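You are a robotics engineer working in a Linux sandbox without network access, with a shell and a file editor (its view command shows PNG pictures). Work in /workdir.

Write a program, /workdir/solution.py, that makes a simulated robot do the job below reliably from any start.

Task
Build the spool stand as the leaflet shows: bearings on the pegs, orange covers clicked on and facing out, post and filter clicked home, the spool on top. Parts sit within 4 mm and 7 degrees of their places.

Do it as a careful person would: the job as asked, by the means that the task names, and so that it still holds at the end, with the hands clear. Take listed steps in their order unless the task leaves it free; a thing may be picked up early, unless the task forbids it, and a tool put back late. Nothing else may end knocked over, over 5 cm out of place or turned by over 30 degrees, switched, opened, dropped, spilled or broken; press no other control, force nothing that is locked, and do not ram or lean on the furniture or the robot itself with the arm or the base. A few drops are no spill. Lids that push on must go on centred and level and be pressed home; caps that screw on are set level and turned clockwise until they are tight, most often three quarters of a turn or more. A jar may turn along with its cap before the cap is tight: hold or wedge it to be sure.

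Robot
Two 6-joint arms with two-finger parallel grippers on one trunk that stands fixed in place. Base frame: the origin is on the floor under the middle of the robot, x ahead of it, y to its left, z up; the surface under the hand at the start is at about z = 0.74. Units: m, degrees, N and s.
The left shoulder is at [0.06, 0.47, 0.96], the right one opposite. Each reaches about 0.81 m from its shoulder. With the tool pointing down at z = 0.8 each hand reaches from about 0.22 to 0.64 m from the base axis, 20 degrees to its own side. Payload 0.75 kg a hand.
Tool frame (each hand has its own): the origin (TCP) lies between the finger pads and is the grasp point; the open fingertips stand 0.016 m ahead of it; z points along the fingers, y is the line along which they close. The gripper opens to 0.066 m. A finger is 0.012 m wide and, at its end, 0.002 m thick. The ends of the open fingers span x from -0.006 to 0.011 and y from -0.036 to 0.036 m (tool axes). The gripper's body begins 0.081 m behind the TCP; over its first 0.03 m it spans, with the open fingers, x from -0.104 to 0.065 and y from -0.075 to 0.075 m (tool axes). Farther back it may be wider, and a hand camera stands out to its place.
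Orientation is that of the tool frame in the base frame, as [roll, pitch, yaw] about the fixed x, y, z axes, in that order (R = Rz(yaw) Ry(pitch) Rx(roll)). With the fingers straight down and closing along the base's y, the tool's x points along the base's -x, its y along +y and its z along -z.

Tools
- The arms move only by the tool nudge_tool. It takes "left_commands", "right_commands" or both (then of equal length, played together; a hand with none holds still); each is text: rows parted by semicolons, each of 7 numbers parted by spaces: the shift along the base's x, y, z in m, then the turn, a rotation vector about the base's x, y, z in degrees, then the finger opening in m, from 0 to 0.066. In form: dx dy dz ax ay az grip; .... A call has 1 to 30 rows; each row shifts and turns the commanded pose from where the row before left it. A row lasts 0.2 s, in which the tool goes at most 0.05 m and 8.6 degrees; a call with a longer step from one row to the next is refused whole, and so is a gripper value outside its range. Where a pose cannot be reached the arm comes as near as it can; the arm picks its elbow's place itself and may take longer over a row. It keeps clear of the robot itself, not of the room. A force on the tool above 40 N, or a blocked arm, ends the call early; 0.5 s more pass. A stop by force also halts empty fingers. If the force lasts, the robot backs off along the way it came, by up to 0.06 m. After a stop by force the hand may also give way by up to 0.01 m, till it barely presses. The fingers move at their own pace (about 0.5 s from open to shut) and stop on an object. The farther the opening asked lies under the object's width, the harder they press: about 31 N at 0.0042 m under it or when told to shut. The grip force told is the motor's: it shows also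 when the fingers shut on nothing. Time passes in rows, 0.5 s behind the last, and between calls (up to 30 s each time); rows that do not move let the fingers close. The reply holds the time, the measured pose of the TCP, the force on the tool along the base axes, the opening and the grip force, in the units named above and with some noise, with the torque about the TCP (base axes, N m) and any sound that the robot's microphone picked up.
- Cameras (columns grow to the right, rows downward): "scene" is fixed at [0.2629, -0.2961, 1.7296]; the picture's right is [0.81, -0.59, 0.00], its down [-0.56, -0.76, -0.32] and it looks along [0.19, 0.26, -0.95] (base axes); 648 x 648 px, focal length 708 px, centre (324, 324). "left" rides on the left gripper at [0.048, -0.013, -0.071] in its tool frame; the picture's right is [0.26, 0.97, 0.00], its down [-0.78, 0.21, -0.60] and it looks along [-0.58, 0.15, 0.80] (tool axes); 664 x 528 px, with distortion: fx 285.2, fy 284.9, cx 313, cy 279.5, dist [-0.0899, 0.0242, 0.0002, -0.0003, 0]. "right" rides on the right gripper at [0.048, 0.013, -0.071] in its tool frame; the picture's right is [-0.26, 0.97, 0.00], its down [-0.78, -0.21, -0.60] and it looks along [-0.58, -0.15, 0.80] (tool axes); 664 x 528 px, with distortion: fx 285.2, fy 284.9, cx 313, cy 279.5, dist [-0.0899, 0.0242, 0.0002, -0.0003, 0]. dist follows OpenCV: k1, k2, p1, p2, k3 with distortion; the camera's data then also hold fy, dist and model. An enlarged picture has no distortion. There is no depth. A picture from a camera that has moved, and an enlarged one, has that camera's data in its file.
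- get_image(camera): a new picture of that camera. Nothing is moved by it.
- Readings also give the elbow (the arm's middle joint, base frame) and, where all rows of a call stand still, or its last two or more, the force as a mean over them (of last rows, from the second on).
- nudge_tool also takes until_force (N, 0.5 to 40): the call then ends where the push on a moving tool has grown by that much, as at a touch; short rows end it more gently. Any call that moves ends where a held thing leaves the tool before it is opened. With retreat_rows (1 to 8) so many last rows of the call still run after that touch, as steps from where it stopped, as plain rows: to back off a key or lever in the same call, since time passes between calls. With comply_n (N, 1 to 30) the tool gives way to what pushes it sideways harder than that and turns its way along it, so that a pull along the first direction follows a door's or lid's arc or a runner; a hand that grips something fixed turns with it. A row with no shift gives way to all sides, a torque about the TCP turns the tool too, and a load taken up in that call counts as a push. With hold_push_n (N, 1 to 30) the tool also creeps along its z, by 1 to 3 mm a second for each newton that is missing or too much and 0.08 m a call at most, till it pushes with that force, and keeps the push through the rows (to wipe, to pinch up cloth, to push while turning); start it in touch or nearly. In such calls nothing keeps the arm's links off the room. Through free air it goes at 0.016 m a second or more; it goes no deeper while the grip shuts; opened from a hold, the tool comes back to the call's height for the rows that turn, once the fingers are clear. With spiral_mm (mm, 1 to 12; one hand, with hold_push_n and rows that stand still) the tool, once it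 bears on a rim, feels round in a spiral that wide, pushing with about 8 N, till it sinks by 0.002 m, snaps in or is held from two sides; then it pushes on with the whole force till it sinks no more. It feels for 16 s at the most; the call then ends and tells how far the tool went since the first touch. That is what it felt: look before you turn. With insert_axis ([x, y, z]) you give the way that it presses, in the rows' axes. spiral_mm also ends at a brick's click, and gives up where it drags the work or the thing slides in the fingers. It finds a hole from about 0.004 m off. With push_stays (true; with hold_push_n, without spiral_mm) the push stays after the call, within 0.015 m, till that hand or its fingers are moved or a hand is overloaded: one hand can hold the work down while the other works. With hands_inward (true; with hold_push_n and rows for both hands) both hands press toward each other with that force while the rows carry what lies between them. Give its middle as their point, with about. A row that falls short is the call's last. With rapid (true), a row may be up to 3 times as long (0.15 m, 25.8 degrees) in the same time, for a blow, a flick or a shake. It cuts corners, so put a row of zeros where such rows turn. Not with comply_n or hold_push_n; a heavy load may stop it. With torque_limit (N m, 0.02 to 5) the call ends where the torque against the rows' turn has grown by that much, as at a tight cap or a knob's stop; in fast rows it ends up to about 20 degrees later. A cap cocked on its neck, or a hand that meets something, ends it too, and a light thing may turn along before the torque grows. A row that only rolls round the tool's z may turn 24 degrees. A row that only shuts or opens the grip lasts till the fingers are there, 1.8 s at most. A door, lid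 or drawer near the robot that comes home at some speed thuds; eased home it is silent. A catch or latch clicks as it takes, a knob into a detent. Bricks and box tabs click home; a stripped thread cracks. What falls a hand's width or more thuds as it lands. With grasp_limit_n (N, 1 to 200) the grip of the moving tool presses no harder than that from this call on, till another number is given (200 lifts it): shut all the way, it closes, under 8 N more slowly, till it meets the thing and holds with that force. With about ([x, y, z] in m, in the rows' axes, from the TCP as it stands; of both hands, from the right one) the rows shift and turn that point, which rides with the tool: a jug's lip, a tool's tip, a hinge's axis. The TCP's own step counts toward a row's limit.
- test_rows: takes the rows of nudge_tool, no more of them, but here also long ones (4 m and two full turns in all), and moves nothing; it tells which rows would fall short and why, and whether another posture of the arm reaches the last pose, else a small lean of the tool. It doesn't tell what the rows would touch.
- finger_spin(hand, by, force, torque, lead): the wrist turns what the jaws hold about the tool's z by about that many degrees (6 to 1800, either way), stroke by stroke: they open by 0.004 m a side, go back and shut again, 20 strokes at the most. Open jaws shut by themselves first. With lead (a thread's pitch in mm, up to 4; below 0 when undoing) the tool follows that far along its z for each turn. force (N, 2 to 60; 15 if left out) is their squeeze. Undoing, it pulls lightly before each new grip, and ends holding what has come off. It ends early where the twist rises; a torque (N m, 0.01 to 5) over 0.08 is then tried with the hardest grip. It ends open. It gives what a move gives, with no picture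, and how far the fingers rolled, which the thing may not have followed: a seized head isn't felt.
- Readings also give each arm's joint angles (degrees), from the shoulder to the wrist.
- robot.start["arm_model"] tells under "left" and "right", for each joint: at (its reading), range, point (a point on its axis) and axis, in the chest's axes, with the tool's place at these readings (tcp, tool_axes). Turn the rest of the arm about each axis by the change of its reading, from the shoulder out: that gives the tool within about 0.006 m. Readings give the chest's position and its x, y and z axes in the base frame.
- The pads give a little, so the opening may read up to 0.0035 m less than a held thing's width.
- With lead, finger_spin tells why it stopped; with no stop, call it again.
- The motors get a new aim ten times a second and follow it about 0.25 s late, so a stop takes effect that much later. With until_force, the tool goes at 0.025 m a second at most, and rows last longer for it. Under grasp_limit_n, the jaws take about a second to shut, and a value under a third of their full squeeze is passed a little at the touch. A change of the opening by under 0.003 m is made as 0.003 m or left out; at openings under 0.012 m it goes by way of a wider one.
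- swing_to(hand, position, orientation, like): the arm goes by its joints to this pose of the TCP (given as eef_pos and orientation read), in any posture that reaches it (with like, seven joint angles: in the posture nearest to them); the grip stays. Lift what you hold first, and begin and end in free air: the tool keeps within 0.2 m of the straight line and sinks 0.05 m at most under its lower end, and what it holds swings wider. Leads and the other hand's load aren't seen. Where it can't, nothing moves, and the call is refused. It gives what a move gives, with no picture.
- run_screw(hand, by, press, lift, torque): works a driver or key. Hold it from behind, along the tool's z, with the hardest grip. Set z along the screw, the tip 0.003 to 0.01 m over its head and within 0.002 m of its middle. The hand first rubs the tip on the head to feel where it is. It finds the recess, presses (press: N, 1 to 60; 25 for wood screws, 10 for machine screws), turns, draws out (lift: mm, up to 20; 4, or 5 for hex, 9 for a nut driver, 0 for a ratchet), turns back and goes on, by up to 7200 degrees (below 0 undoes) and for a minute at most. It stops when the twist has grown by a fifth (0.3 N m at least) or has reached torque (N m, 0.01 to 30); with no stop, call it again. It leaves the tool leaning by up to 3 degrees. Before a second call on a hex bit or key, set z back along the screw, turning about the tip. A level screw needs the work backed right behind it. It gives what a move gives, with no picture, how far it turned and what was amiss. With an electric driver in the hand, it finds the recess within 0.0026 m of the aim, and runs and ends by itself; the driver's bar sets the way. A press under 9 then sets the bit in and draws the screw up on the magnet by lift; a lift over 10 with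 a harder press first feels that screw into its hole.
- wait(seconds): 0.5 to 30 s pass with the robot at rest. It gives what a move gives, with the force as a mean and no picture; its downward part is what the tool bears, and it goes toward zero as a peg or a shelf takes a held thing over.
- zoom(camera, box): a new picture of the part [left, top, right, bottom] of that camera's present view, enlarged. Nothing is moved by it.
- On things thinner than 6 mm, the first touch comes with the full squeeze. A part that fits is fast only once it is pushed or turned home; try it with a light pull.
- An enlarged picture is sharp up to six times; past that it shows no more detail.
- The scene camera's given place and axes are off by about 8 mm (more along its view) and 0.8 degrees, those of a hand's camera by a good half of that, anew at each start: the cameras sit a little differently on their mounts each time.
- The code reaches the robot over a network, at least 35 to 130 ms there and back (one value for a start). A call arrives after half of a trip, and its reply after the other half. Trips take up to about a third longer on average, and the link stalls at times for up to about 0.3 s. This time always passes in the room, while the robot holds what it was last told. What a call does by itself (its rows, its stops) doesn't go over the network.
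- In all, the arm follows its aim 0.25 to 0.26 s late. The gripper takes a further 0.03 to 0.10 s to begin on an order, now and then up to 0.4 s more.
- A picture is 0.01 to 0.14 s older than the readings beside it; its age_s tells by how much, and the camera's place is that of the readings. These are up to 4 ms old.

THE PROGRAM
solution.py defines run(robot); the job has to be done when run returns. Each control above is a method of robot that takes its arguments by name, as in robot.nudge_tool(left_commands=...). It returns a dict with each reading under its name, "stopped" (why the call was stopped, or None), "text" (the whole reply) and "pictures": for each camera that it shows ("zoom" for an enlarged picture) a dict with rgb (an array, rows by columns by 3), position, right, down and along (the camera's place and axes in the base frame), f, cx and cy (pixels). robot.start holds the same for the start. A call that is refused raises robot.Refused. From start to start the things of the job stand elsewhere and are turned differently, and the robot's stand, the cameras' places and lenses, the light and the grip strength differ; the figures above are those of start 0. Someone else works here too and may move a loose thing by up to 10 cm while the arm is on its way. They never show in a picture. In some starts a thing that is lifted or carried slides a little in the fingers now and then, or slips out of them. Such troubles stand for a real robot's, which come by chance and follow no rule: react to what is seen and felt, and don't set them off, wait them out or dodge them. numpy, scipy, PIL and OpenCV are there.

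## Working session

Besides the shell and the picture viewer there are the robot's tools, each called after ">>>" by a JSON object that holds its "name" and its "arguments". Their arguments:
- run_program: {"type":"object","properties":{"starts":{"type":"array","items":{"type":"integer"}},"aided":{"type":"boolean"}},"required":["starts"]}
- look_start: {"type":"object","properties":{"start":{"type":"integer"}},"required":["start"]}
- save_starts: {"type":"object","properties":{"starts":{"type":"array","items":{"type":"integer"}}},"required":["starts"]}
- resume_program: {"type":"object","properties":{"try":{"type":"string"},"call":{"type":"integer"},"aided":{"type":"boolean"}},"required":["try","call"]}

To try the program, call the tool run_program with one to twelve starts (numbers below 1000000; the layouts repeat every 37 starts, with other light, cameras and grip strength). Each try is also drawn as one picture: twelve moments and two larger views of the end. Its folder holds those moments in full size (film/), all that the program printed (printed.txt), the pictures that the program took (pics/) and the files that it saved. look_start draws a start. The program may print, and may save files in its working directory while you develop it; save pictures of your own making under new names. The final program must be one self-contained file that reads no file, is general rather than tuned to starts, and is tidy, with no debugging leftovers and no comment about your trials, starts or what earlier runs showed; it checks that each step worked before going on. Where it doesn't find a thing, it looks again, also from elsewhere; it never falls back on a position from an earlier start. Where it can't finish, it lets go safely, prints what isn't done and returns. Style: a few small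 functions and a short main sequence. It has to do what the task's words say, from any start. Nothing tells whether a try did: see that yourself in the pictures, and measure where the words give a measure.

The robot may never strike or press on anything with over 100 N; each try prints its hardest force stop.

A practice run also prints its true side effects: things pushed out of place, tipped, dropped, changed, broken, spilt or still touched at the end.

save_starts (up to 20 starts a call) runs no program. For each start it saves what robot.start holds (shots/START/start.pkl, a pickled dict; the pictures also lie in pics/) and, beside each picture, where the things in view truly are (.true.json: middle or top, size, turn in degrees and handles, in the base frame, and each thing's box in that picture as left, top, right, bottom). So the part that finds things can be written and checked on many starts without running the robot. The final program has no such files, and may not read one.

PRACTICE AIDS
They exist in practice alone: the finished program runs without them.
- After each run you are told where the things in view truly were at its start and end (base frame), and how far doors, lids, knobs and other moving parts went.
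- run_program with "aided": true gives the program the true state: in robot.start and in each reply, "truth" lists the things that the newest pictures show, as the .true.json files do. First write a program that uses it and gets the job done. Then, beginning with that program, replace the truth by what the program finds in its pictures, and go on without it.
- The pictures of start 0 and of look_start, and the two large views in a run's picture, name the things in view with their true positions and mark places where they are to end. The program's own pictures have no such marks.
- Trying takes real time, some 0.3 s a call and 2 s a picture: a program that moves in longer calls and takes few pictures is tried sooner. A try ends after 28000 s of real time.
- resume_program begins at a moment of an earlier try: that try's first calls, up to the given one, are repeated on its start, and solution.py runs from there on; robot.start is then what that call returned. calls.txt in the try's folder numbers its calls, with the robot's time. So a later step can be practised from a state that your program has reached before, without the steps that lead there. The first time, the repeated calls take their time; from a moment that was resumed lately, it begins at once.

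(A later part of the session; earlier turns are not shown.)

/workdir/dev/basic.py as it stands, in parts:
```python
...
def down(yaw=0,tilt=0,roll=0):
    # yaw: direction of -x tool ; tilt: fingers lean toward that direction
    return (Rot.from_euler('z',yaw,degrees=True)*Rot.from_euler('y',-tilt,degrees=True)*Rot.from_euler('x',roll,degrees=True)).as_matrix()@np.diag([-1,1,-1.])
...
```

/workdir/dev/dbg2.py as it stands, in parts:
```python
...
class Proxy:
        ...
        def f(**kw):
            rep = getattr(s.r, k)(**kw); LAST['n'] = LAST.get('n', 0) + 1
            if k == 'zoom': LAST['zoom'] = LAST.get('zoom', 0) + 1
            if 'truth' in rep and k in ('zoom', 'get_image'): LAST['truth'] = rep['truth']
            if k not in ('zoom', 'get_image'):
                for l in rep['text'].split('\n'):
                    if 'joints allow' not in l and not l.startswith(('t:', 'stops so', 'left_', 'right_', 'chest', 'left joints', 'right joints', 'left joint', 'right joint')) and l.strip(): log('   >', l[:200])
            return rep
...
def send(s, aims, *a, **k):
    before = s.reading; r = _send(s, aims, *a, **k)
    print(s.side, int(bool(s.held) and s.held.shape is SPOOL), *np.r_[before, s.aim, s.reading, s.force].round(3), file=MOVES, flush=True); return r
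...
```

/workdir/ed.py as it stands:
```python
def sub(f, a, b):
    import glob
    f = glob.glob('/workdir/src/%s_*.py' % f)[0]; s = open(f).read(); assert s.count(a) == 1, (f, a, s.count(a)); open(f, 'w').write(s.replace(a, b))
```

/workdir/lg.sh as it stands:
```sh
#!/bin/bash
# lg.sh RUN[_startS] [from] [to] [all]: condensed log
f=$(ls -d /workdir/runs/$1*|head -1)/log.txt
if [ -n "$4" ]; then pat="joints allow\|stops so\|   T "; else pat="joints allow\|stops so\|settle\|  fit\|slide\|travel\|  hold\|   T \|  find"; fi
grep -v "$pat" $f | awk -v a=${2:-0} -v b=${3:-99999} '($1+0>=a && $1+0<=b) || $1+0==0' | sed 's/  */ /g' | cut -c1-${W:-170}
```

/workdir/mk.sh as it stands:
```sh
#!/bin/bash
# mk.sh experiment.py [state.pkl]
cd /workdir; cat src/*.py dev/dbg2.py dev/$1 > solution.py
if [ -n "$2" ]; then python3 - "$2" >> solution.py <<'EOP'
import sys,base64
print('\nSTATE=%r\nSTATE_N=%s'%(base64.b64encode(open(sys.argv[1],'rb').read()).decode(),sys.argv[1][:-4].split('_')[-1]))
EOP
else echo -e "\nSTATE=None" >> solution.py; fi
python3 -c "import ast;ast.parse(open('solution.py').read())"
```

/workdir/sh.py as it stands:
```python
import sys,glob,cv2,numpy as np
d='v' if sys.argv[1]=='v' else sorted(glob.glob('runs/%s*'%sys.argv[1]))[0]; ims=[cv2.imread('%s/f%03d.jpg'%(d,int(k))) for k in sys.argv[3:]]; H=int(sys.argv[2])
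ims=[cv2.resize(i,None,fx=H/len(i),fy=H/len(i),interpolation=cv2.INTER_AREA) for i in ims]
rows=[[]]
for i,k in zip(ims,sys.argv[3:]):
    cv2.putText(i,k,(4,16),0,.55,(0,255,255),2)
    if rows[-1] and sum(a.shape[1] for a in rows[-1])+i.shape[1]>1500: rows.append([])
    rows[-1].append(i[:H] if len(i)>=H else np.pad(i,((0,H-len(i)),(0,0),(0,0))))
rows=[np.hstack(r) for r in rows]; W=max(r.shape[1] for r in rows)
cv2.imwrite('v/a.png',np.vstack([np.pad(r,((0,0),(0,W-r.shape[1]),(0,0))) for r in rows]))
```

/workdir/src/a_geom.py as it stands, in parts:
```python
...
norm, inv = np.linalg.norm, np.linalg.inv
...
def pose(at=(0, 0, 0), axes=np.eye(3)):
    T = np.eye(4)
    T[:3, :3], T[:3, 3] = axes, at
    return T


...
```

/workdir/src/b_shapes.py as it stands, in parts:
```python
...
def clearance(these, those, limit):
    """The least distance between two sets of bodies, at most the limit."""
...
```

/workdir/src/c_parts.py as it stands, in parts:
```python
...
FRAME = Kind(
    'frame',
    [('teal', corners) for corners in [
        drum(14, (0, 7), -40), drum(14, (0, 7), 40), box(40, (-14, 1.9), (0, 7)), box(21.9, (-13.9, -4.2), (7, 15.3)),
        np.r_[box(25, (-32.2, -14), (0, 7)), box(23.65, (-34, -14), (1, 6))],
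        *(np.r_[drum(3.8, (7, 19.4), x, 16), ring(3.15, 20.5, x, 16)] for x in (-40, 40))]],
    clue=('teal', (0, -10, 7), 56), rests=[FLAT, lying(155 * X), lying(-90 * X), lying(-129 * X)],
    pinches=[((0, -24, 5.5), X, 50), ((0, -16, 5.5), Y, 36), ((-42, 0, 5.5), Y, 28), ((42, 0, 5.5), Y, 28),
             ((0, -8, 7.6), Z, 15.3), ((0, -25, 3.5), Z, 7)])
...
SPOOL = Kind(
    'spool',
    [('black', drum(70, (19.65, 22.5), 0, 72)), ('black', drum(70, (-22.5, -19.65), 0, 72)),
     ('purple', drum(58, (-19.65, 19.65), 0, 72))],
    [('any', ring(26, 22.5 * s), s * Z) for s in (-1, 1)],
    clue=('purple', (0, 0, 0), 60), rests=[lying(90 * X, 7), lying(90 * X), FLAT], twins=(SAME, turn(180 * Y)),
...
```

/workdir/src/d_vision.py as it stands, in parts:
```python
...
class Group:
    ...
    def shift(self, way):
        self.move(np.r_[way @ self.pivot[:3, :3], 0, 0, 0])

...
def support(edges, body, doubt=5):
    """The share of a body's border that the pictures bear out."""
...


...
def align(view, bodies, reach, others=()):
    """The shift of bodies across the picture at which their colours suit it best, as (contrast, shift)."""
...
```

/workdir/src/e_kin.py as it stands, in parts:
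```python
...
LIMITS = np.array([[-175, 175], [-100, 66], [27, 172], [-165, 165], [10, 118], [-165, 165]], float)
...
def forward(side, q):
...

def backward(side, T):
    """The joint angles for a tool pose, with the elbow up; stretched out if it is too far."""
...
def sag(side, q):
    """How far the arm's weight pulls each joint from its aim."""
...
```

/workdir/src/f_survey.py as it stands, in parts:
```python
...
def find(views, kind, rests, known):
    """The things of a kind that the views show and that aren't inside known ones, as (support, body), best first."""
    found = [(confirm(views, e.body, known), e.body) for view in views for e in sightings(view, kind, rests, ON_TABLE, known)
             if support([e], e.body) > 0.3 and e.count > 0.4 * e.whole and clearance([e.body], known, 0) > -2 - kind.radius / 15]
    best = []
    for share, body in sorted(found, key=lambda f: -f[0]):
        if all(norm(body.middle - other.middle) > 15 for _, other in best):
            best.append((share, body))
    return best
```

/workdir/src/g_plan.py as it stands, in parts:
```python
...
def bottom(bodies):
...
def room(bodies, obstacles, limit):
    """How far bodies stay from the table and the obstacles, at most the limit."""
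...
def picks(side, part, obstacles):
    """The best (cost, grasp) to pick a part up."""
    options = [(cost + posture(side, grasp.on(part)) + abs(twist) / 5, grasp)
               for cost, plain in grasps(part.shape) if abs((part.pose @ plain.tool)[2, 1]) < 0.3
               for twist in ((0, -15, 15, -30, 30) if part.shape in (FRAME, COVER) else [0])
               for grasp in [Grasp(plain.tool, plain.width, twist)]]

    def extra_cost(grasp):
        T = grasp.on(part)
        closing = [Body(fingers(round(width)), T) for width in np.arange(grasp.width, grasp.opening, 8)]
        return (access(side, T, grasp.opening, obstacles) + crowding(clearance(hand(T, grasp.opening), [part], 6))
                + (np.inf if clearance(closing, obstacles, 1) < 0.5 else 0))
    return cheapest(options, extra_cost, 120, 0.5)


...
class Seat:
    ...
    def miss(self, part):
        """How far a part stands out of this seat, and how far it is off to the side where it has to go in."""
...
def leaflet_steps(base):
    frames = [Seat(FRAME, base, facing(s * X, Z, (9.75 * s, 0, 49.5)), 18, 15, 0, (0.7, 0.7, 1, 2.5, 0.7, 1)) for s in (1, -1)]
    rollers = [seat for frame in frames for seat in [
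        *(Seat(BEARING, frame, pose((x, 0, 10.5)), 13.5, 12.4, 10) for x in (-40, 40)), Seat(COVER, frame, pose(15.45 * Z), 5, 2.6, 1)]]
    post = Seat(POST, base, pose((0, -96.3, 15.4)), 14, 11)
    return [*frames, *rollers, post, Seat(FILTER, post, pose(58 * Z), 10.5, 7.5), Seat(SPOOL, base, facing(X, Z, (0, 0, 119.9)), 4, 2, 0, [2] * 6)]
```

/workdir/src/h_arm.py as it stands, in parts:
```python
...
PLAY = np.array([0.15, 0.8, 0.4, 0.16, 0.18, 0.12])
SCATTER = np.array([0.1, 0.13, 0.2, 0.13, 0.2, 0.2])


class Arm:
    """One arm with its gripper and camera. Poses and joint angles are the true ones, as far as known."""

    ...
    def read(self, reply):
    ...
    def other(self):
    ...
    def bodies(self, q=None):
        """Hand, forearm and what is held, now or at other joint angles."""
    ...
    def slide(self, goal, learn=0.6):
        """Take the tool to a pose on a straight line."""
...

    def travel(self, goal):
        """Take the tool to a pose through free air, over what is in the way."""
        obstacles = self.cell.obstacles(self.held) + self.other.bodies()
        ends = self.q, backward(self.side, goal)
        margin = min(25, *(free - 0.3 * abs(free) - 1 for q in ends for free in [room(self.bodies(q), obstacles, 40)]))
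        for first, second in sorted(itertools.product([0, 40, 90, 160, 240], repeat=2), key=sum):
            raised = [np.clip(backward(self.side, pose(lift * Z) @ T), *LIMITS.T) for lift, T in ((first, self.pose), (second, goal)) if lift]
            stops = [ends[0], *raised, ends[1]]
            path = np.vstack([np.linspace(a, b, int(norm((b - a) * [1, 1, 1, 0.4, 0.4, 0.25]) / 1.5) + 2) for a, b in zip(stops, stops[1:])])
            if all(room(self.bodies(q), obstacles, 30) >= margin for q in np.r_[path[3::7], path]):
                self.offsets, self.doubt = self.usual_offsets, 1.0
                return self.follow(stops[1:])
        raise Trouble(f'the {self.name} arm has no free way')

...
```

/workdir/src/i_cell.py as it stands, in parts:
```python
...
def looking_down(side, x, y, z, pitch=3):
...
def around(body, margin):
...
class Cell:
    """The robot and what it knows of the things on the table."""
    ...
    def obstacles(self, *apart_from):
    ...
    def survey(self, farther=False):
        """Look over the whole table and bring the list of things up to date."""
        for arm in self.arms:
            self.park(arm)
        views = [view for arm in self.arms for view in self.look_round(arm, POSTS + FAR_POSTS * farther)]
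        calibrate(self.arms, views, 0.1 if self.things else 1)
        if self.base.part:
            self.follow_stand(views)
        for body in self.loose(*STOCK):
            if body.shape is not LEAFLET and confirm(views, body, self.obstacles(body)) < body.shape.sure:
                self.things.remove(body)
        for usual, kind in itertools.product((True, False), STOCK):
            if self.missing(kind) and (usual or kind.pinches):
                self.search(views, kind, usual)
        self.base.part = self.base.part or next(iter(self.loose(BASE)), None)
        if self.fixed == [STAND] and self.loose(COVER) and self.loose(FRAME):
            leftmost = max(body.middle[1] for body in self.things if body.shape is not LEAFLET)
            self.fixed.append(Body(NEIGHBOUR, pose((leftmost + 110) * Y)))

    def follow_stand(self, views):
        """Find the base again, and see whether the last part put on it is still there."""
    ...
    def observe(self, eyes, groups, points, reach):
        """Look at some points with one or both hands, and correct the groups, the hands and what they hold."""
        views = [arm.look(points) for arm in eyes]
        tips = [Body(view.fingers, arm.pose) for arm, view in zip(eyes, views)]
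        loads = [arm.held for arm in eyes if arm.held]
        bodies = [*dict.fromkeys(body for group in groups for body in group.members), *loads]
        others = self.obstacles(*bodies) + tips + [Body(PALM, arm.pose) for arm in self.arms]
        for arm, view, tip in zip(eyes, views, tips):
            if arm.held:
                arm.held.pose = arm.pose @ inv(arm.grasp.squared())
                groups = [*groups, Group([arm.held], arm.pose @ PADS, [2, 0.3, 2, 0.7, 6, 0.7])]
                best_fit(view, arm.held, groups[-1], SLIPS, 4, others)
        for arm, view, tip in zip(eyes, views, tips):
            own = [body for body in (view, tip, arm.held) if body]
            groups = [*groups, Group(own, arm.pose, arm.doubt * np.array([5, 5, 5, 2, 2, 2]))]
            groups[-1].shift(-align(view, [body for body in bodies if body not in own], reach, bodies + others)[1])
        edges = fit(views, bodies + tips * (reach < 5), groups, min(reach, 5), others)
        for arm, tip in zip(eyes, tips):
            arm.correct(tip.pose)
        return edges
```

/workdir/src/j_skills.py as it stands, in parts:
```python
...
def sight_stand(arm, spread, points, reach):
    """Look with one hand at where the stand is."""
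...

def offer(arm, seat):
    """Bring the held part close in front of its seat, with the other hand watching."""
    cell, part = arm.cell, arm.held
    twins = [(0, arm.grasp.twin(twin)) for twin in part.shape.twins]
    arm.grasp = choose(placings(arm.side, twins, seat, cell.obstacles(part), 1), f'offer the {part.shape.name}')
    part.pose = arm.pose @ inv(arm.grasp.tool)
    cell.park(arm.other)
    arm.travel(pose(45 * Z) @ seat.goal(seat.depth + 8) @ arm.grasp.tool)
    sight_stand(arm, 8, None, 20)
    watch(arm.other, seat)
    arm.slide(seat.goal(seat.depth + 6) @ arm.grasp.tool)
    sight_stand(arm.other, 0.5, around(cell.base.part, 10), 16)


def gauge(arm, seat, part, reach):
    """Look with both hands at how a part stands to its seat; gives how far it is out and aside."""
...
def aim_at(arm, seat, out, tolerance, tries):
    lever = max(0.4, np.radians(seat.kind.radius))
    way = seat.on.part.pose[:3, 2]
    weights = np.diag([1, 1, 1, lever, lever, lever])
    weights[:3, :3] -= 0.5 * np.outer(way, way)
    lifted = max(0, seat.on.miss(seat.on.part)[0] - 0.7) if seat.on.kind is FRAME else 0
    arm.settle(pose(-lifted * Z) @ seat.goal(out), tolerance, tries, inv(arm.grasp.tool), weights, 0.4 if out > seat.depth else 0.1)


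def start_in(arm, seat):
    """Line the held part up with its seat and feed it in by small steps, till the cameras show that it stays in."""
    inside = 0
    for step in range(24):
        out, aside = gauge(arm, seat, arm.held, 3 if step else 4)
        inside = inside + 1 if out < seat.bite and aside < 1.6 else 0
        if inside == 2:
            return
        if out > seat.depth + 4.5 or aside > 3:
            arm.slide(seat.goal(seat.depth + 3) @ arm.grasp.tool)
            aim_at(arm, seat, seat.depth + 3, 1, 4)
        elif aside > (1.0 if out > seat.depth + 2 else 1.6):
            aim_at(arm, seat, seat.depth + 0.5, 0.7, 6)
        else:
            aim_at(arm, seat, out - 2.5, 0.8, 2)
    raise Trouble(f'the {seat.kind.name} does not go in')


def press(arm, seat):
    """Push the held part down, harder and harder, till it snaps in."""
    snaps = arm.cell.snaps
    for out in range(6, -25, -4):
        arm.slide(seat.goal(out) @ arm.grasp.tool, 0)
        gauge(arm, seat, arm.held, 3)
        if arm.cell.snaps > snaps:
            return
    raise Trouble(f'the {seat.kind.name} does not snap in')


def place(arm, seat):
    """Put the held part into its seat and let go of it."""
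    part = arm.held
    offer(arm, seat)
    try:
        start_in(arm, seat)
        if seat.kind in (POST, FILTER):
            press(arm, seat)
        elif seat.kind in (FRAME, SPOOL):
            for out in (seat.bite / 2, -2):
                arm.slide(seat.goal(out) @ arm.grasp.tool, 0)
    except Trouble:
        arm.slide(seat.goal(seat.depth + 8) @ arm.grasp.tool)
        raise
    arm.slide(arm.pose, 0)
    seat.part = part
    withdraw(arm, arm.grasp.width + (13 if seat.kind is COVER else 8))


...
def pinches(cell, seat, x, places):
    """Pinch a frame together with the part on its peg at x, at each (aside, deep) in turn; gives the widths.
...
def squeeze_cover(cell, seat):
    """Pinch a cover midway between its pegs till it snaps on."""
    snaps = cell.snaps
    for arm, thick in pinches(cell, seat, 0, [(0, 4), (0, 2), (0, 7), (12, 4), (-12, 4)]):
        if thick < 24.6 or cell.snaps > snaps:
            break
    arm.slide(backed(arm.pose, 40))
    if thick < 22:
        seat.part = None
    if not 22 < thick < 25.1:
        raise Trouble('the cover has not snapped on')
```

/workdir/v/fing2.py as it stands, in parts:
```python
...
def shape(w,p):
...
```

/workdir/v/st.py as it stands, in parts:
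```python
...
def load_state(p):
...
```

View /workdir/v/a.png

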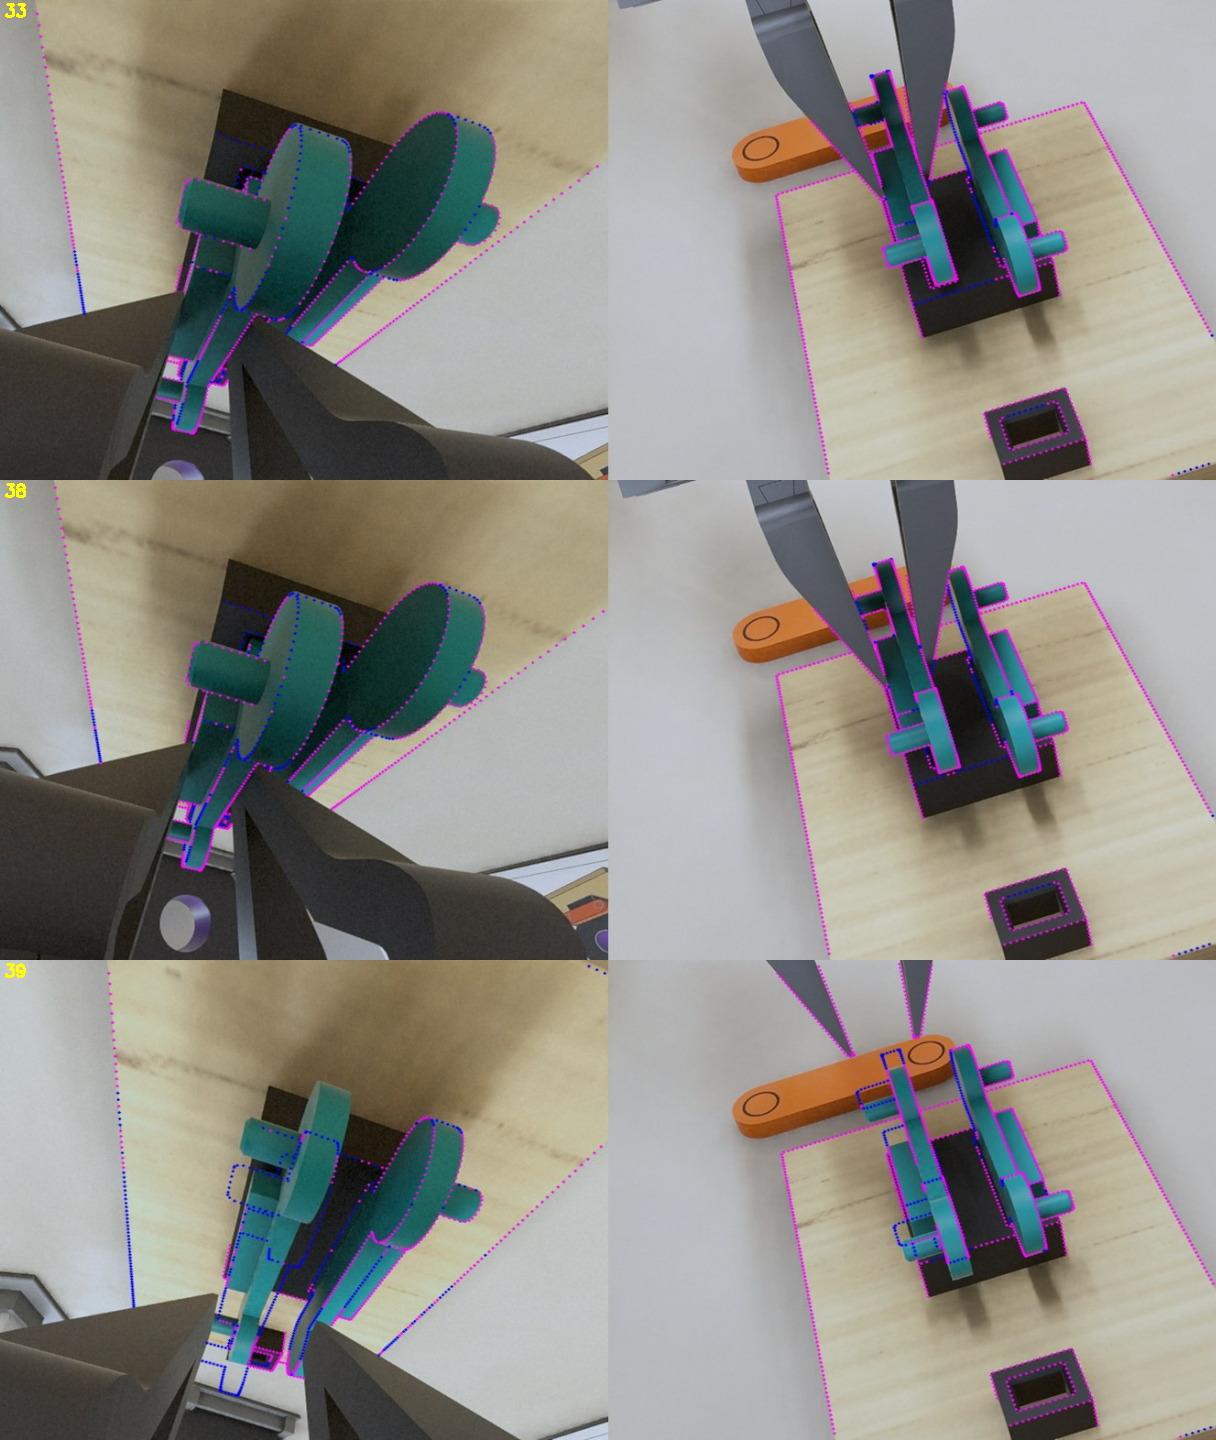

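```bash
cd /workdir && export OMP_NUM_THREADS=1 OPENBLAS_NUM_THREADS=1 && cat v/st.py; cat > v/t8.py <<'E'
exec(open('/workdir/v/st.py').read())
cell=load_state('029_start13/state_done10*')
for a in cell.arms: print(a.name,a.pose[:3,3],a.q, a.pose[:3,2])
a=cell.arms[0]
obst=cell.obstacles()+a.other.bodies()
print('now',[(getattr(o.shape,'name','?'),round(clearance(a.bodies(),[o],60),1)) for o in obst if clearance(a.bodies(),[o],60)<60], bottom(a.bodies()))
goal=looking_down(-1,290,400,1040); ends=a.q,backward(-1,goal)
for first in (0,40,90,160):
    raised=[np.clip(backward(-1,pose(first*Z)@a.pose),*LIMITS.T)] if first else []
    stops=[ends[0],*raised,ends[1]]; print(first,np.array(stops))
    path=np.vstack([np.linspace(p,b,12) for p,b in zip(stops,stops[1:])])
    print([min([(round(clearance(a.bodies(q),[o],60)),getattr(o.shape,'name','?')[:3]) for o in obst]) for q in path])
E
python3 v/t8.py
```

```text
# exec this to get load_state(path)
import sys,os,glob,json,pickle
os.chdir('/workdir/v')
for f in sorted(glob.glob('/workdir/src/*.py'))+['/workdir/dev/dbg2.py']: exec(open(f).read())
LOG=sys.stdout; LAST['replay']=1; LAST['n']=0
def save(*a): pass
def load_state(p):
    c=undump(None,open(glob.glob('/workdir/runs/'+p)[0],'rb').read()); return c[0] if isinstance(c,tuple) else c
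left [429.2   9.5 929.8] [ 38.2  42.9  99.9 135.1  71.2  24.3] [ 0.2 -1.   0.1]
right [424.9 -92.4 968.4] [ 46.2  36.3  53.4  -0.6  90.4 -46.5] [ 0. -0. -1.]
now [('spool', np.float64(34.8))] 792.5719924752157
0 [[ 38.2  42.9  99.9 135.1  71.2  24.3]
 [ 17.7 -24.3 117.9  -0.9  83.5  17.7]]
[(35, 'spo'), (58, '?'), (32, '?'), (21, '?'), (34, '?'), (60, '?'), (60, '?'), (60, '?'), (60, '?'), (60, '?'), (60, '?'), (60, '?')]
40 [[ 38.2  42.9  99.9 135.1  71.2  24.3]
 [ 38.2  37.1 100.9 133.8  67.9  28. ]
 [ 17.7 -24.3 117.9  -0.9  83.5  17.7]]
[(35, 'spo'), (37, 'spo'), (40, 'spo'), (42, 'spo'), (45, 'spo'), (48, 'spo'), (51, 'spo'), (52, '?'), (52, '?'), (52, '?'), (51, '?'), (51, '?'), (51, '?'), (31, '?'), (11, '?'), (12, '?'), (37, '?'), (60, '?'), (60, '?'), (60, '?'), (60, '?'), (60, '?'), (60, '?'), (60, '?')]
90 [[ 38.2  42.9  99.9 135.1  71.2  24.3]
 [ 38.2  30.6 100.7 131.6  63.3  33.4]
 [ 17.7 -24.3 117.9  -0.9  83.5  17.7]]
[(35, 'spo'), (40, 'spo'), (46, 'spo'), (53, '?'), (51, '?'), (50, '?'), (49, '?'), (45, '?'), (37, '?'), (30, '?'), (24, '?'), (19, '?'), (19, '?'), (-4, '?'), (-4, '?'), (14, '?'), (39, '?'), (60, '?'), (60, '?'), (60, '?'), (60, '?'), (60, '?'), (60, '?'), (60, '?')]
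160 [[ 38.2  42.9  99.9 135.1  71.2  24.3]
 [ 38.2  22.8  97.9 126.8  56.6  42.8]
 [ 17.7 -24.3 117.9  -0.9  83.5  17.7]]
[(35, 'spo'), (44, 'spo'), (50, '?'), (48, '?'), (44, '?'), (31, '?'), (20, '?'), (10, '?'), (-3, '?'), (-12, '?'), (-12, '?'), (-11, '?'), (-11, '?'), (-5, '?'), (4, '?'), (18, '?'), (38, '?'), (60, '?'), (60, '?'), (60, '?'), (60, '?'), (60, '?'), (60, '?'), (60, '?')]
```

```bash
cd /workdir && for s in 2 9; do W=190 ./lg.sh 029_start$s 20 135 | grep -v "MISS" | cut -c1-180 | head -24; echo; done
```

```text
 20 20 offsets [-0.3 0. 0.1 -1.5 0.4 -1.3] [-0. -0.3 0. 1.1 -1.3 -1.9]
 20 56 SURVEY base[ 518. -235. 759.] choc[ 580. -395. 750.] spoo[ 580. -395. 817.] leaf[ 842. -130. 872.] rack[430. 47. 746.] fram[579. -36. 750.] fram[463. 251. 750.] cove[328. 76
 20 59 route frame 5.5 -1 at [ 0. -20.4 20.5] z [ 0. -0. -1.] y [-1. 0. 0.] w 50 tw 0 => at [-3.6 5. 7.6] z [-0. -1. 0.] y [0. 0. 1.] w 15 tw 0
 30 59 grip left 0 49.0 F [-3.7 2.9 -0.4]
 33 59 route frame 3.8 -1 at [ 0.1 -21.1 20.6] z [ 0. -0. -1.] y [-1. -0. -0.] w 50 tw 0 => at [-3.6 5. 7.6] z [-0. -1. 0.] y [0. 0. 1.] w 15 tw 0
 50 61 grip right 0 14.3 F [8. 8. 1.1]
 51 61 grip left 62 61.9 F [10.5 -8.6 -4.5]
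 54 61 route frame 0.5 1 at [-4.2 5.9 7.8] z [-0. -1. 0.] y [0. 0. 1.] w 15 tw 0 => None
 84 65 grip right 23.3 23.2 F [-5.2 -3.2 -0.1]
 87 66 DONE 0 frame
 87 66 route frame 9.9 -1 at [50.1 0. 18.7] z [-0.7 0. -0.7] y [ 0. -1. 0.] w 28 tw 0 => at [3.6 5. 7.6] z [-0. -1. 0.] y [ 0. 0. -1.] w 15 tw 0
 100 67 grip left 0 0.0 F [-8.6 5.1 4.8]
 100 67 TROUBLE the grip on the frame missed < take < pick
 101 67 grip left 0 0.0 F [-8.4 4.7 6. ]
 102 67 grip left 12.0 12.0 F [-3. 1.4 2.9]
 104 67 grip right 66 65.5 F [8.3 2.5 2.8]
 105 67 grip right 66 65.5 F [7. 2.9 3.5]
 126 79 offsets [-0.3 0. 0.1 -1.5 0.5 -1.3] [-0. -0.3 0. 1. -1.3 -1.9]
 126 82 SURVEY base[ 518. -235. 759.] choc[ 580. -395. 750.] spoo[ 581. -395. 817.] leaf[ 842. -130. 872.] rack[429. 47. 746.] cove[328. 76. 745.] cove[ 343. -239. 745.] filt[ 400.
 126 83 route frame 13.5 1 at [-46.4 0. 20.3] z [ 0.5 0. -0.9] y [0. 1. 0.] w 28 tw -15 => at [ 8.7 -31.1 3.5] z [-1. 0.3 0. ] y [ 0. 0. -1.] w 7 tw 0

 20 17 offsets [-0.6 -0.1 -0.2 2.8 -2.5 -2.2] [-1.2 -0.4 0.3 0. 0.4 2.9]
 20 53 SURVEY base[ 477. -201. 759.] choc[ 516. -365. 750.] spoo[ 516. -365. 817.] leaf[ 742. -243. 872.] rack[509. 48. 746.] fram[669. 138. 750.] fram[392. 40. 750.] cove[319. -92
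 20 57 route frame 6.1 -1 at [ 0. -27.6 20.5] z [ 0. -0. -1.] y [1. 0. 0.] w 50 tw 0 => at [3.6 5. 7.6] z [-0. -1. 0.] y [ 0. 0. -1.] w 15 tw 0
 34 58 grip left 0 48.8 F [-10.9 14.2 4.1]
 37 58 route frame 4.0 -1 at [ -0.1 -28.9 21.8] z [ 0. 0. -1.] y [ 1. -0. 0.] w 50 tw 0 => at [3.6 5. 7.6] z [-0. -1. 0.] y [ 0. 0. -1.] w 15 tw 0
 56 60 grip right 0 14.4 F [ 0. -0.5 2. ]
 57 60 grip left 62 61.7 F [ 14.4 -10. -5.2]
 60 60 route frame 1.1 1 at [1. 4.5 7.3] z [-0. -1. -0.] y [ 0. 0. -1.] w 15 tw 0 => None
 91 65 grip right 23.3 23.4 F [ 0.9 0.2 -1.2]
 94 65 DONE 0 frame
 94 66 route frame 14.3 -1 at [46.4 0. 20.3] z [-0.5 0. -0.9] y [ 0. -1. 0.] w 28 tw 30 => at [3.6 5. 7.6] z [-0. -1. 0.] y [ 0. 0. -1.] w 15 tw 0
 111 66 grip left 0 0.0 F [ 0. -0.1 0.6]
 111 66 TROUBLE the grip on the frame missed < take < pick
 112 66 grip left 0 0.0 F [ 1. -0.4 -0.9]
 113 66 grip left 12.0 12.0 F [-12.6 4.5 0.7]
 115 66 grip right 66 65.7 F [9.1 3.6 2. ]
 116 66 grip right 66 65.7 F [7.9 3.9 2.1]
```

```bash
cd /workdir && W=190 ./lg.sh 029_start2 88 100 all | cut -c1-180 | head -24; W=190 ./lg.sh 029_start2 126 185 all | grep "route\|grip\|hold\|SET" | cut -c1-180; W=190 ./lg.sh 029_start9 95 111 all | cut -c1-180 | head -24;  W=190 ./lg.sh 029_start9 120 230 all | grep "route\|grip\|hold\|SET\|SURV" | cut -c1-220; for s in 2 9; do grep -A16 TROUBLE runs/029_start$s/log.txt | grep "T roller" | head -2; done
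```

```text
 88 67 travel right [ 290. -400. 1040.] miss [ 0.8 -0.9 -2.1 0. -0.1 -0.2] q [ 17. -24. 118. -1. 83. 18.]
 90 67 travel left [546.9 44.2 793.9] miss [ 1.2 0.6 -7.1 -0.6 -0. 0.3] q [ 33. 55. 67. 57. 35. -83.]
 91 67 fit f020 fra 0.92 fra[ 0. 2.5 -0. 0. -0. 0.5] L[-1.8 -0.5 0.6 0.6 -0.3 -0.3]
 92 67 slide left [551.6 27.3 774.1] miss [ 0.7 -2. 4.7 -0.4 -0.4 -0.5] F [-11.2 7.7 5.4]
 95 67 settle left True miss [-0.1 0.9 0.2 0.6 0.4 -0. ] F [-4.5 2.2 -1.1]
 96 67 fit f021 fra 0.85
 97 67 slide left [555.5 12.9 758.6] miss [ 2.6 0.3 4.7 -0.2 -0.4 0.2] F [-14.7 8.9 5.5]
 98 67 settle left True miss [-0.5 0.4 0.5 -0.3 0.2 -0.4] F [-6.9 4.2 5.1]
 99 67 fit f022 fra 0.85
 99 67 settle left True miss [-0.7 0.2 0.4 -0.3 0.1 -0.4] F [-6.9 4.2 5.1]
 100 67 grip left 0 0.0 F [-8.6 5.1 4.8]
 100 67 TROUBLE the grip on the frame missed < take < pick
 126 83 route frame 13.5 1 at [-46.4 0. 20.3] z [ 0.5 0. -0.9] y [0. 1. 0.] w 28 tw -15 => at [ 8.7 -31.1 3.5] z [-1. 0.3 0. ] y [ 0. 0. -1.] w 7 tw 0
 140 84 grip right 0 26.3 F [ 1.9 1.2 -0.2]
 143 84 hold right at [-49. -0. 19.6] z [ 0.6 -0. -0.8] y [0. 1. 0.] w 28 tw 0
 143 84 route frame 6.3 1 at [-49. -0. 19.6] z [ 0.6 -0. -0.8] y [0. 1. 0.] w 28 tw 0 => at [ 8.7 -31.1 3.5] z [-1. 0.3 0. ] y [ 0. 0. -1.] w 7 tw 0
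 155 85 grip left 0 5.9 F [-8. 4.2 3.3]
 156 85 grip right 40 40.3 F [-4.3 -3.3 0.7]
 160 86 hold left at [ 9.5 -33.6 3.6] z [-0.9 0.3 -0. ] y [-0. -0. -1.] w 7 tw 0
 160 86 route frame 3.5 -1 at [ 9.5 -33.6 3.6] z [-0.9 0.3 -0. ] y [-0. -0. -1.] w 7 tw 0 => at [3.6 5. 7.6] z [-0. -1. 0.] y [ 0. 0. -1.] w 15 tw 0
 179 87 grip right 0 14.3 F [ 1.9 0.7 -0.4]
 180 87 grip left 19 18.8 F [ 3.1 -1.5 -6.5]
 183 87 hold right at [2.9 5.1 7.3] z [ 0. -1. -0.] y [ 0. 0. -1.] w 15 tw 0
 183 87 route frame 0.7 1 at [2.9 5.1 7.3] z [ 0. -1. -0.] y [ 0. 0. -1.] w 15 tw 0 => None
 95 66 travel right [ 290. -400. 1040.] miss [ 1.8 -0.9 -2.6 -0.1 -0. 0. ] q [ 17. -24. 118. -1. 83. 17.]
 97 66 travel left [642.3 204.9 803.6] miss [ 0.1 1.4 2.4 0.1 -0.1 1. ] q [ 19. 54. 58. 24. 46. -50.]
 98 66 fit f020 fra 0.91 fra[-3.8 1.7 0. 0. -0.1 0.4] L[-2. 1.5 1.4 0.8 0.2 -0.9]
 99 66 slide left [645.7 194.6 779.3] miss [-0.3 -3.6 -1.3 -0.2 -0.2 -0.5] F [-17.2 7.3 4.5]
 101 66 settle left True miss [ 0.2 -0.5 -0.3 -1.6 0.4 -0.6] F [ 8.4 -2.3 -0.8]
 102 66 fit f021 fra 0.88
 103 66 slide left [651.7 185.2 760.2] miss [-3.4 -1.7 -0.8 0.3 0.2 -0.5] F [-17.8 6.5 5.6]
 106 66 settle left False miss [ 0.5 0.2 1.6 0.9 -0.2 0.1] F [-11.7 3.7 0.1]
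 107 66 fit f022 fra 0.88
 110 66 settle left False miss [-1. 0.6 1.3 1.2 0.4 0.1] F [-11.5 4.1 1.4]
 111 66 grip left 0 0.0 F [ 0. -0.1 0.6]
 111 66 TROUBLE the grip on the frame missed < take < pick
 137 84 SURVEY base[ 478. -201. 759.] choc[ 516. -365. 750.] spoo[ 517. -365. 817.] leaf[ 742. -243. 872.] rack[510. 49. 746.] cove[319. -91. 744.] cove[424. 273. 744.] filt[ 308. -446. 751.
 137 84 route frame 16.4 -1 at [50.1 0. 18.7] z [-0.7 0. -0.7] y [ 0. -1. 0.] w 28 tw 30 => at [-3.6 5. 7.6] z [-0. -1. 0.] y [0. 0. 1.] w 15 tw 0
 150 85 grip left 0 26.4 F [-4.4 0.8 -0.3]
 153 85 hold left at [54.3 0.6 19.7] z [-0.8 -0. -0.6] y [ 0. -1. 0.] w 28 tw 0
 153 85 route frame 4.2 -1 at [54.3 0.6 19.7] z [-0.8 -0. -0.6] y [ 0. -1. 0.] w 28 tw 0 => at [-3.6 5. 7.6] z [-0. -1. 0.] y [0. 0. 1.] w 15 tw 0
 169 86 grip right 0 14.4 F [-3.9 -2.4 0.3]
 170 86 grip left 40 40.5 F [ 9.2 -8. -3.8]
 173 87 hold right at [-12.2 -2.5 8.3] z [ 0.4 -0.9 -0. ] y [-0. -0. 1.] w 15 tw 0
 173 88 route frame 6.6 1 at [-12.2 -2.5 8.3] z [ 0.4 -0.9 -0. ] y [-0. -0. 1.] w 15 tw 0 => at [ 0. -35.7 12.1] z [ 0. 0.7 -0.7] y [1. 0. 0.] w 50 tw 0
 186 89 grip left 0 48.8 F [-6.4 3.6 -1.1]
 187 89 grip right 27.3 27.4 F [-1.8 -0.8 2.8]
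 190 89 hold left at [ 0.1 -36. 12.2] z [-0. 0.7 -0.7] y [ 1. 0. -0.] w 50 tw 0
 190 89 route frame 3.7 -1 at [ 0.1 -36. 12.2] z [-0. 0.7 -0.7] y [ 1. 0. -0.] w 50 tw 0 => at [-3.6 5. 7.6] z [-0. -1. 0.] y [0. 0. 1.] w 15 tw 0
 204 91 grip right 0 14.3 F [-2.3 0.2 1.1]
 205 91 grip left 62 61.7 F [ 7.4 -5.1 -7.2]
 208 91 hold right at [-3.4 5.1 7.7] z [ 0. -1. 0.] y [0. 0. 1.] w 15 tw 0
 208 91 route frame 0.8 1 at [-3.4 5.1 7.7] z [ 0. -1. 0.] y [0. 0. 1.] w 15 tw 0 => None
 100    67    T roller frame [574. -40. 750.] 105.0 0 [0.74, 0.76]
 100    67    T roller frame [ 490. -221.  779.] -173.0 90 [0.755, 0.803]
 111    66    T roller frame [655. 148. 750.] 94.0 0 [0.74, 0.76]
 111    66    T roller frame [ 482. -222.  779.] -31.0 91 [0.755, 0.803]
```

```bash
cd /workdir && python3 sh.py 029_start2 420 21 22; cp v/a.png v/b.png; python3 sh.py 029_start9 420 21 22; python3 -c "
import cv2,numpy as np
a,b=cv2.imread('v/b.png'),cv2.imread('v/a.png');w=max(a.shape[1],b.shape[1])
cv2.imwrite('v/a.png',np.vstack([np.pad(i,((0,0),(0,w-i.shape[1]),(0,0))) for i in (a,b)]))"; grep -h "SURVEY" runs/029_start[29]/log.txt | sed 's/  */ /g' | grep -o "^ *[0-9]* \|fram\[[^]]*\]" | tr '\n' ' '
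```

```text
 20  fram[579. -36. 750.] fram[463. 251. 750.]  126  fram[598. -78. 750.]  973  1075   20  fram[669. 138. 750.] fram[392. 40. 750.]  137  fram[686. 126. 750.] 
```

View /workdir/v/a.png

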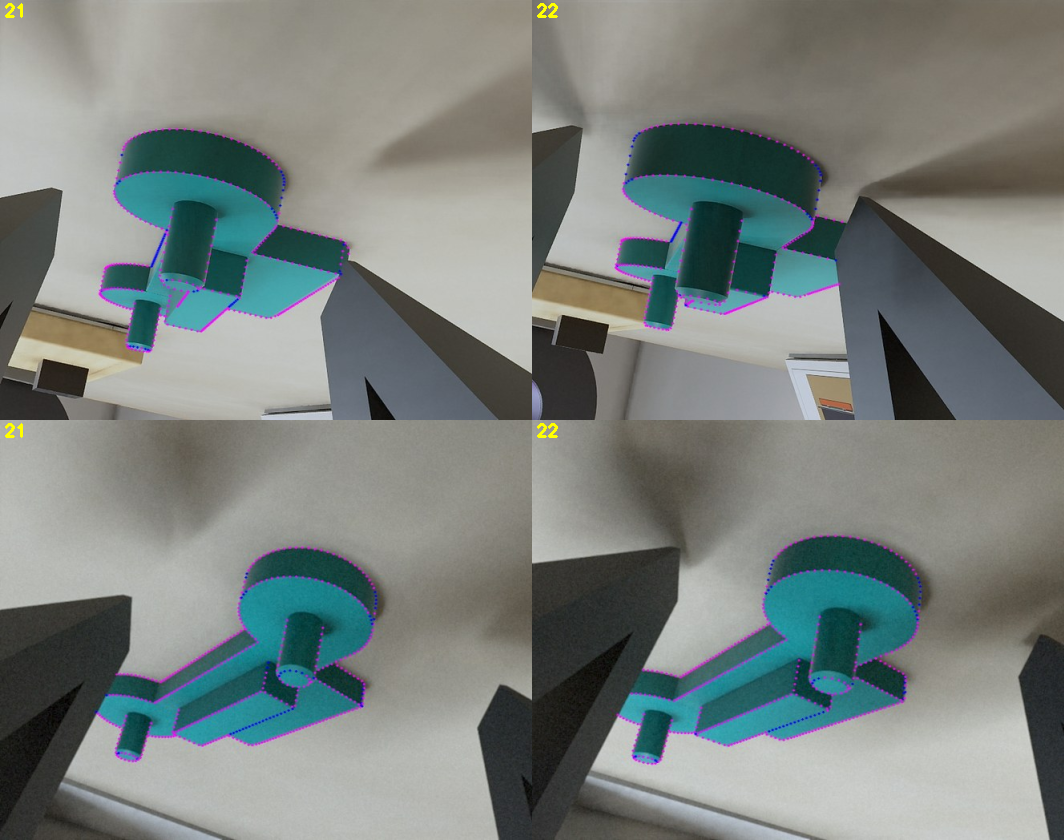

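```bash
cd /workdir && cat > /tmp/e.py <<'E'
from ed import sub
sub('c', "((-42, 0, 5.5), Y, 28), ((42, 0, 5.5), Y, 28)", "((-39, 0, 5.5), Y, 28), ((39, 0, 5.5), Y, 28)")
sub('g', "((0, -15, 15, -30, 30) if", "(range(-45, 46, 15) if")
sub('g', "18, 15, 0, (0.7", "18, 3, 0, (0.7")
sub('f', """             if support([e], e.body) > 0.3 and e.count > 0.4 * e.whole and clearance([e.body], known, 0) > -2 - kind.radius / 15]
    best = []
    for share, body in sorted(found, key=lambda f: -f[0]):
        if all(norm(body.middle - other.middle) > 15 for _, other in best):""",
"""             if support([e], e.body) > 0.3 and e.count > 0.4 * e.whole and clearance([e.body], known, 0) > -2 - kind.radius / 15]
    best = []
    for share, body in sorted(found, key=lambda f: -f[0]):
        if all(norm(body.middle - other.middle) > 12 for other in [*known, *(other for _, other in best)]):""")
sub('h', """SCATTER = np.array([0.1, 0.13, 0.2, 0.13, 0.2, 0.2])
""", """SCATTER = np.array([0.1, 0.13, 0.2, 0.13, 0.2, 0.2])
# Degrees that each joint gives per N m.
SOFTNESS = np.array([1.3, 0.22, 0.25, 0.6, 0.45, 1.0])
DETOURS = [(0, 0), (0, 40), (0, 90), (0, 160), (120, 40), (0, 240)]
""")
sub('h', """    def travel(self, goal):""", """    def bear_down(self, goal, spot, force):
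        \"\"\"Keep the tool at a pose and lead each joint so that a spot that rides with it presses straight down.\"\"\"
        q = backward(self.side, goal)
        heights = np.array([(forward(self.side, q + step) @ spot)[2, 3] for step in np.eye(7, 6)])
        torques = force * np.degrees(heights[6] - heights[:6]) / 1000
        self.send([q - self.offsets - sag(self.side, q) + SOFTNESS * torques + PLAY * np.clip(torques, -1, 1)])

    def travel(self, goal):""")
sub('h', """        margin = min(25, *(free - 0.3 * abs(free) - 1 for q in ends for free in [room(self.bodies(q), obstacles, 40)]))
        for first, second in sorted(itertools.product([0, 40, 90, 160, 240], repeat=2), key=sum):
            raised = [np.clip(backward(self.side, pose(lift * Z) @ T), *LIMITS.T) for lift, T in ((first, self.pose), (second, goal)) if lift]
            stops = [ends[0], *raised, ends[1]]""",
"""        at_ends = min(free - 0.3 * abs(free) - 1 for q in ends for free in [room(self.bodies(q), obstacles, 40)])
        for margin, detours in itertools.product((25, 12), sorted(itertools.product(DETOURS, repeat=2), key=np.sum)):
            between = [np.clip(backward(self.side, pose([0, -self.side * aside, up]) @ T), *LIMITS.T)
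                       for (aside, up), T in zip(detours, (self.pose, goal)) if up]
            stops = [ends[0], *between, ends[1]]""")
sub('h', ">= margin for q", ">= min(margin, at_ends) for q")
sub('i', """            self.follow_stand(views)
""", """            self.follow_stand(views)
        if any(arm.held for arm in self.arms):
            return
""")
sub('i', """            groups[-1].shift(-align(view, [body for body in bodies if body not in own], reach, bodies + others)[1])
""", """            for width in (reach, 8) if reach > 16 else [reach]:
                groups[-1].shift(-align(view, [body for body in bodies if body not in own], width, bodies + others)[1])
""")
sub('j', "sight_stand(arm.other, 0.5, around(cell.base.part, 10), 16)", "sight_stand(arm.other, 0.5, around(cell.base.part, 30), 36)")
sub('j', "0.4 if out > seat.depth else 0.1)", "0.4 if max(out, seat.miss(arm.held)[0]) > seat.depth + 0.4 else 0.1)")
sub('j', """    inside = 0
    for step in range(24):
        out, aside = gauge(arm, seat, arm.held, 3 if step else 4)
        inside = inside + 1 if out < seat.bite and aside < 1.6 else 0
""", """    inside, depths = 0, []
    for step in range(30):
        out, aside = gauge(arm, seat, arm.held, 3 if step else 4)
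        inside, depths = inside + 1 if out < seat.bite and aside < 1.6 else 0, [*depths, out]
""")
sub('j', """        else:
            aim_at(arm, seat, out - 2.5, 0.8, 2)
""", """        elif not inside and step > 1 and np.ptp(depths[-3:]) < 0.5:
            aim_at(arm, seat, out + 1.5, 0.6, 5)
        else:
            aim_at(arm, seat, max(-2, out - max(2.5, seat.depth - out)), 0.8, 2)
""")
sub('j', """    snaps = arm.cell.snaps
    for out in range(6, -25, -4):
        arm.slide(seat.goal(out) @ arm.grasp.tool, 0)
        gauge(arm, seat, arm.held, 3)
        if arm.cell.snaps > snaps:
            return
    raise""", """    for _ in range(3):
        arm.slide(seat.goal(2) @ arm.grasp.tool, 0)
        gauge(arm, seat, arm.held, 3)
        home = seat.goal() @ arm.grasp.tool
        for force in range(4, 40, 4):
            if arm.cell.snaps:
                return
            arm.bear_down(home, inv(arm.grasp.tool), force if norm(arm.force) < 33 else 0)
    raise""")
sub('j', """    offer(arm, seat)
    try:""", """    offer(arm, seat)
    arm.cell.snaps = 0
    try:""")
sub('j', """        elif seat.kind in (FRAME, SPOOL):
            for out in (seat.bite / 2, -2):
                arm.slide(seat.goal(out) @ arm.grasp.tool, 0)
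""", "")
sub('j', """    snaps = cell.snaps
    for arm, thick in pinches(cell, seat, 0, [(0, 4), (0, 2), (0, 7), (12, 4), (-12, 4)]):
        if thick < 24.6 or cell.snaps > snaps:""", """    cell.snaps = 0
    for arm, thick in pinches(cell, seat, 0, [(0, 4), (0, 2), (0, 7), (12, 4), (-12, 4)]):
        if thick < 24.6 or cell.snaps:""")
E
python3 /tmp/e.py; cat > dev/k3.py <<'E'
def experiment(robot):
    cell = Cell(robot); arm = next(a for a in cell.arms if a.held); seat = next(s for s in cell.seats if not s.part)
    for k in range(5):
        out, aside = gauge(arm, seat, arm.held, 3)
        if out > 13.2: break
        aim_at(arm, seat, out + 3, 0.8, 3)
E
./mk.sh k3.py runs/029_start9/state_in2_*.pkl; ls runs/029_start9/state_in2_* runs/029_start5/state_in*
```

```text
runs/029_start5/state_in0_83.pkl
runs/029_start5/state_in1_154.pkl
runs/029_start5/state_in2_223.pkl
runs/029_start5/state_in3_310.pkl
runs/029_start5/state_in3_434.pkl
runs/029_start5/state_in4_530.pkl
runs/029_start5/state_in5_620.pkl
runs/029_start9/state_in2_303.pkl
```

>>> {"name": "resume_program", "arguments": {"try": "029_start5", "call": 223, "aided": true}}

```text
start 5: the program ran to its end; ended at 345 s after 2 calls; force stops 0; side effects: ss bearing0 is still touched; picture: runs/033_start5/film.png
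truly, at the start (base frame, m): stand base middle [0.446, -0.138, 0.756], turned -82.0 degrees; roller frame middle [0.379, 0.032, 0.75], turned 50.0 degrees; ball bearing middle [0.525, 0.211, 0.755], turned -87.0 degrees; ball bearing middle [0.527, 0.159, 0.755], turned -87.0 degrees; roller frame middle [0.505, 0.332, 0.75], turned -69.0 degrees; ball bearing middle [0.53, 0.107, 0.755], turned -87.0 degrees; ball bearing middle [0.533, 0.055, 0.755], turned -87.0 degrees; small spool middle [0.46, -0.284, 0.817], turned -10.0 degrees; frame cover middle [0.285, -0.007, 0.744], turned 86.0 degrees; frame cover middle [0.304, 0.187, 0.744], turned -23.0 degrees; guide post middle [0.313, -0.287, 0.78], turned -87.0 degrees; dust filter middle [0.373, -0.431, 0.751], turned 101.0 degrees; bearing rack middle [0.529, 0.133, 0.748], turned -87.0 degrees; post holder middle [0.313, -0.287, 0.749], turned -87.0 degrees; spool chock middle [0.46, -0.284, 0.75], turned -100.0 degrees
truly, at the end (base frame, m): stand base middle [0.446, -0.138, 0.756], turned -82.0 degrees; roller frame middle [0.465, -0.115, 0.779], turned -172.0 degrees; ball bearing middle [0.433, -0.172, 0.789], turned -171.0 degrees; ball bearing middle [0.527, 0.159, 0.755], turned -87.0 degrees; roller frame middle [0.471, -0.154, 0.779], turned 8.0 degrees; ball bearing middle [0.53, 0.107, 0.755], turned -87.0 degrees; ball bearing middle [0.533, 0.055, 0.755], turned -87.0 degrees; small spool middle [0.46, -0.284, 0.817], turned -10.0 degrees; frame cover middle [0.285, -0.007, 0.744], turned 86.0 degrees; frame cover middle [0.304, 0.187, 0.744], turned -23.0 degrees; guide post middle [0.313, -0.287, 0.78], turned -87.0 degrees; dust filter middle [0.373, -0.431, 0.751], turned 101.0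 degrees; spool chock middle [0.46, -0.284, 0.75], turned -100.0 degrees; post holder middle [0.313, -0.287, 0.749], turned -87.0 degrees; bearing rack middle [0.529, 0.133, 0.748], turned -87.0 degrees; leaflet middle [0.758, -0.115, 0.873], turned -107.0 degrees
```

```bash
cd /workdir && ./lg.sh 033 0 9999 all; W=170 ./lg.sh 029_start5 210 230 all | grep -v fit
```

```text
 305 1 fit f001 bas 0.02 fra 0.05 fra 0.07 bea 0.51 fin 0.16 bas[-1. -1.3 -0. 0. -0. 0.5] fra[ 0.3 -0.1 -0.4 1.9 -0.3 0.1] fra[ 0.9 -0.5 -0.5 1.7 0.2 -0.9] bea[ 4.8 -0.3 
 305 1 MISS [ 1.1 3.7 15.8 14.1 4.1 0.3] tilt 106 92
 211 99 MISS [-0.4 -0.7 17.2 0. 0.1 -0.2] tilt 90 90
 213 99 settle right True miss [-0.1 0.3 0.1 0.9 0.2 0.2] F [ 1.3 2.6 -0.1]
 215 100 MISS [ 0.1 -0.2 14.4 0.7 0.1 -0. ] tilt 91 90
 217 100 settle right True miss [-0.4 0.3 -0. 0.8 -0.1 0.4] F [2.6 1.4 0.5]
 219 101 MISS [-0.4 -0.2 12.1 1.4 0.4 0.2] tilt 91 89
 221 101 settle right False miss [ 0.1 -2.3 0. 1.4 -0.2 0.4] F [-3.4 -4.4 0.2]
 223 102 MISS [-0.3 -0.2 12.1 2. 0.5 0.3] tilt 91 89
 224 102 slide right [ 431.8 -179.2 802.4] miss [-0.1 0.1 0. -0.1 -0. -0. ] F [-1.1 -0.9 -0.6]
 225 102 grip right 30 30.7 F [ 1.2 0.8 -2.4]
 226 102 slide right [ 419.8 -182.5 845.8] miss [-0.9 1.3 0.9 0.1 0.1 0.1] F [ 8.4 6.7 -5.3]
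 228 102 MISS [-0.4 -0.2 12.1 2.2 0.4 0.4] tilt 95 92
 229 102 travel left [ 290. 400. 1040.] miss [ 0.6 0.1 -3.5 0.2 -0.2 0.2] q [ 18. -24. 118. -1. 83. 18.]
 230 102 travel right [ 437. -167.4 847.1] miss [ 0.9 -0.4 -0.9 -0.1 -0.1 -0.3] q [38. 32. 84. 2. 62. 29.]
```

```bash
cd /workdir && ./mk.sh k3.py runs/029_start5/state_in2_223.pkl
```

```text
(no output)
```

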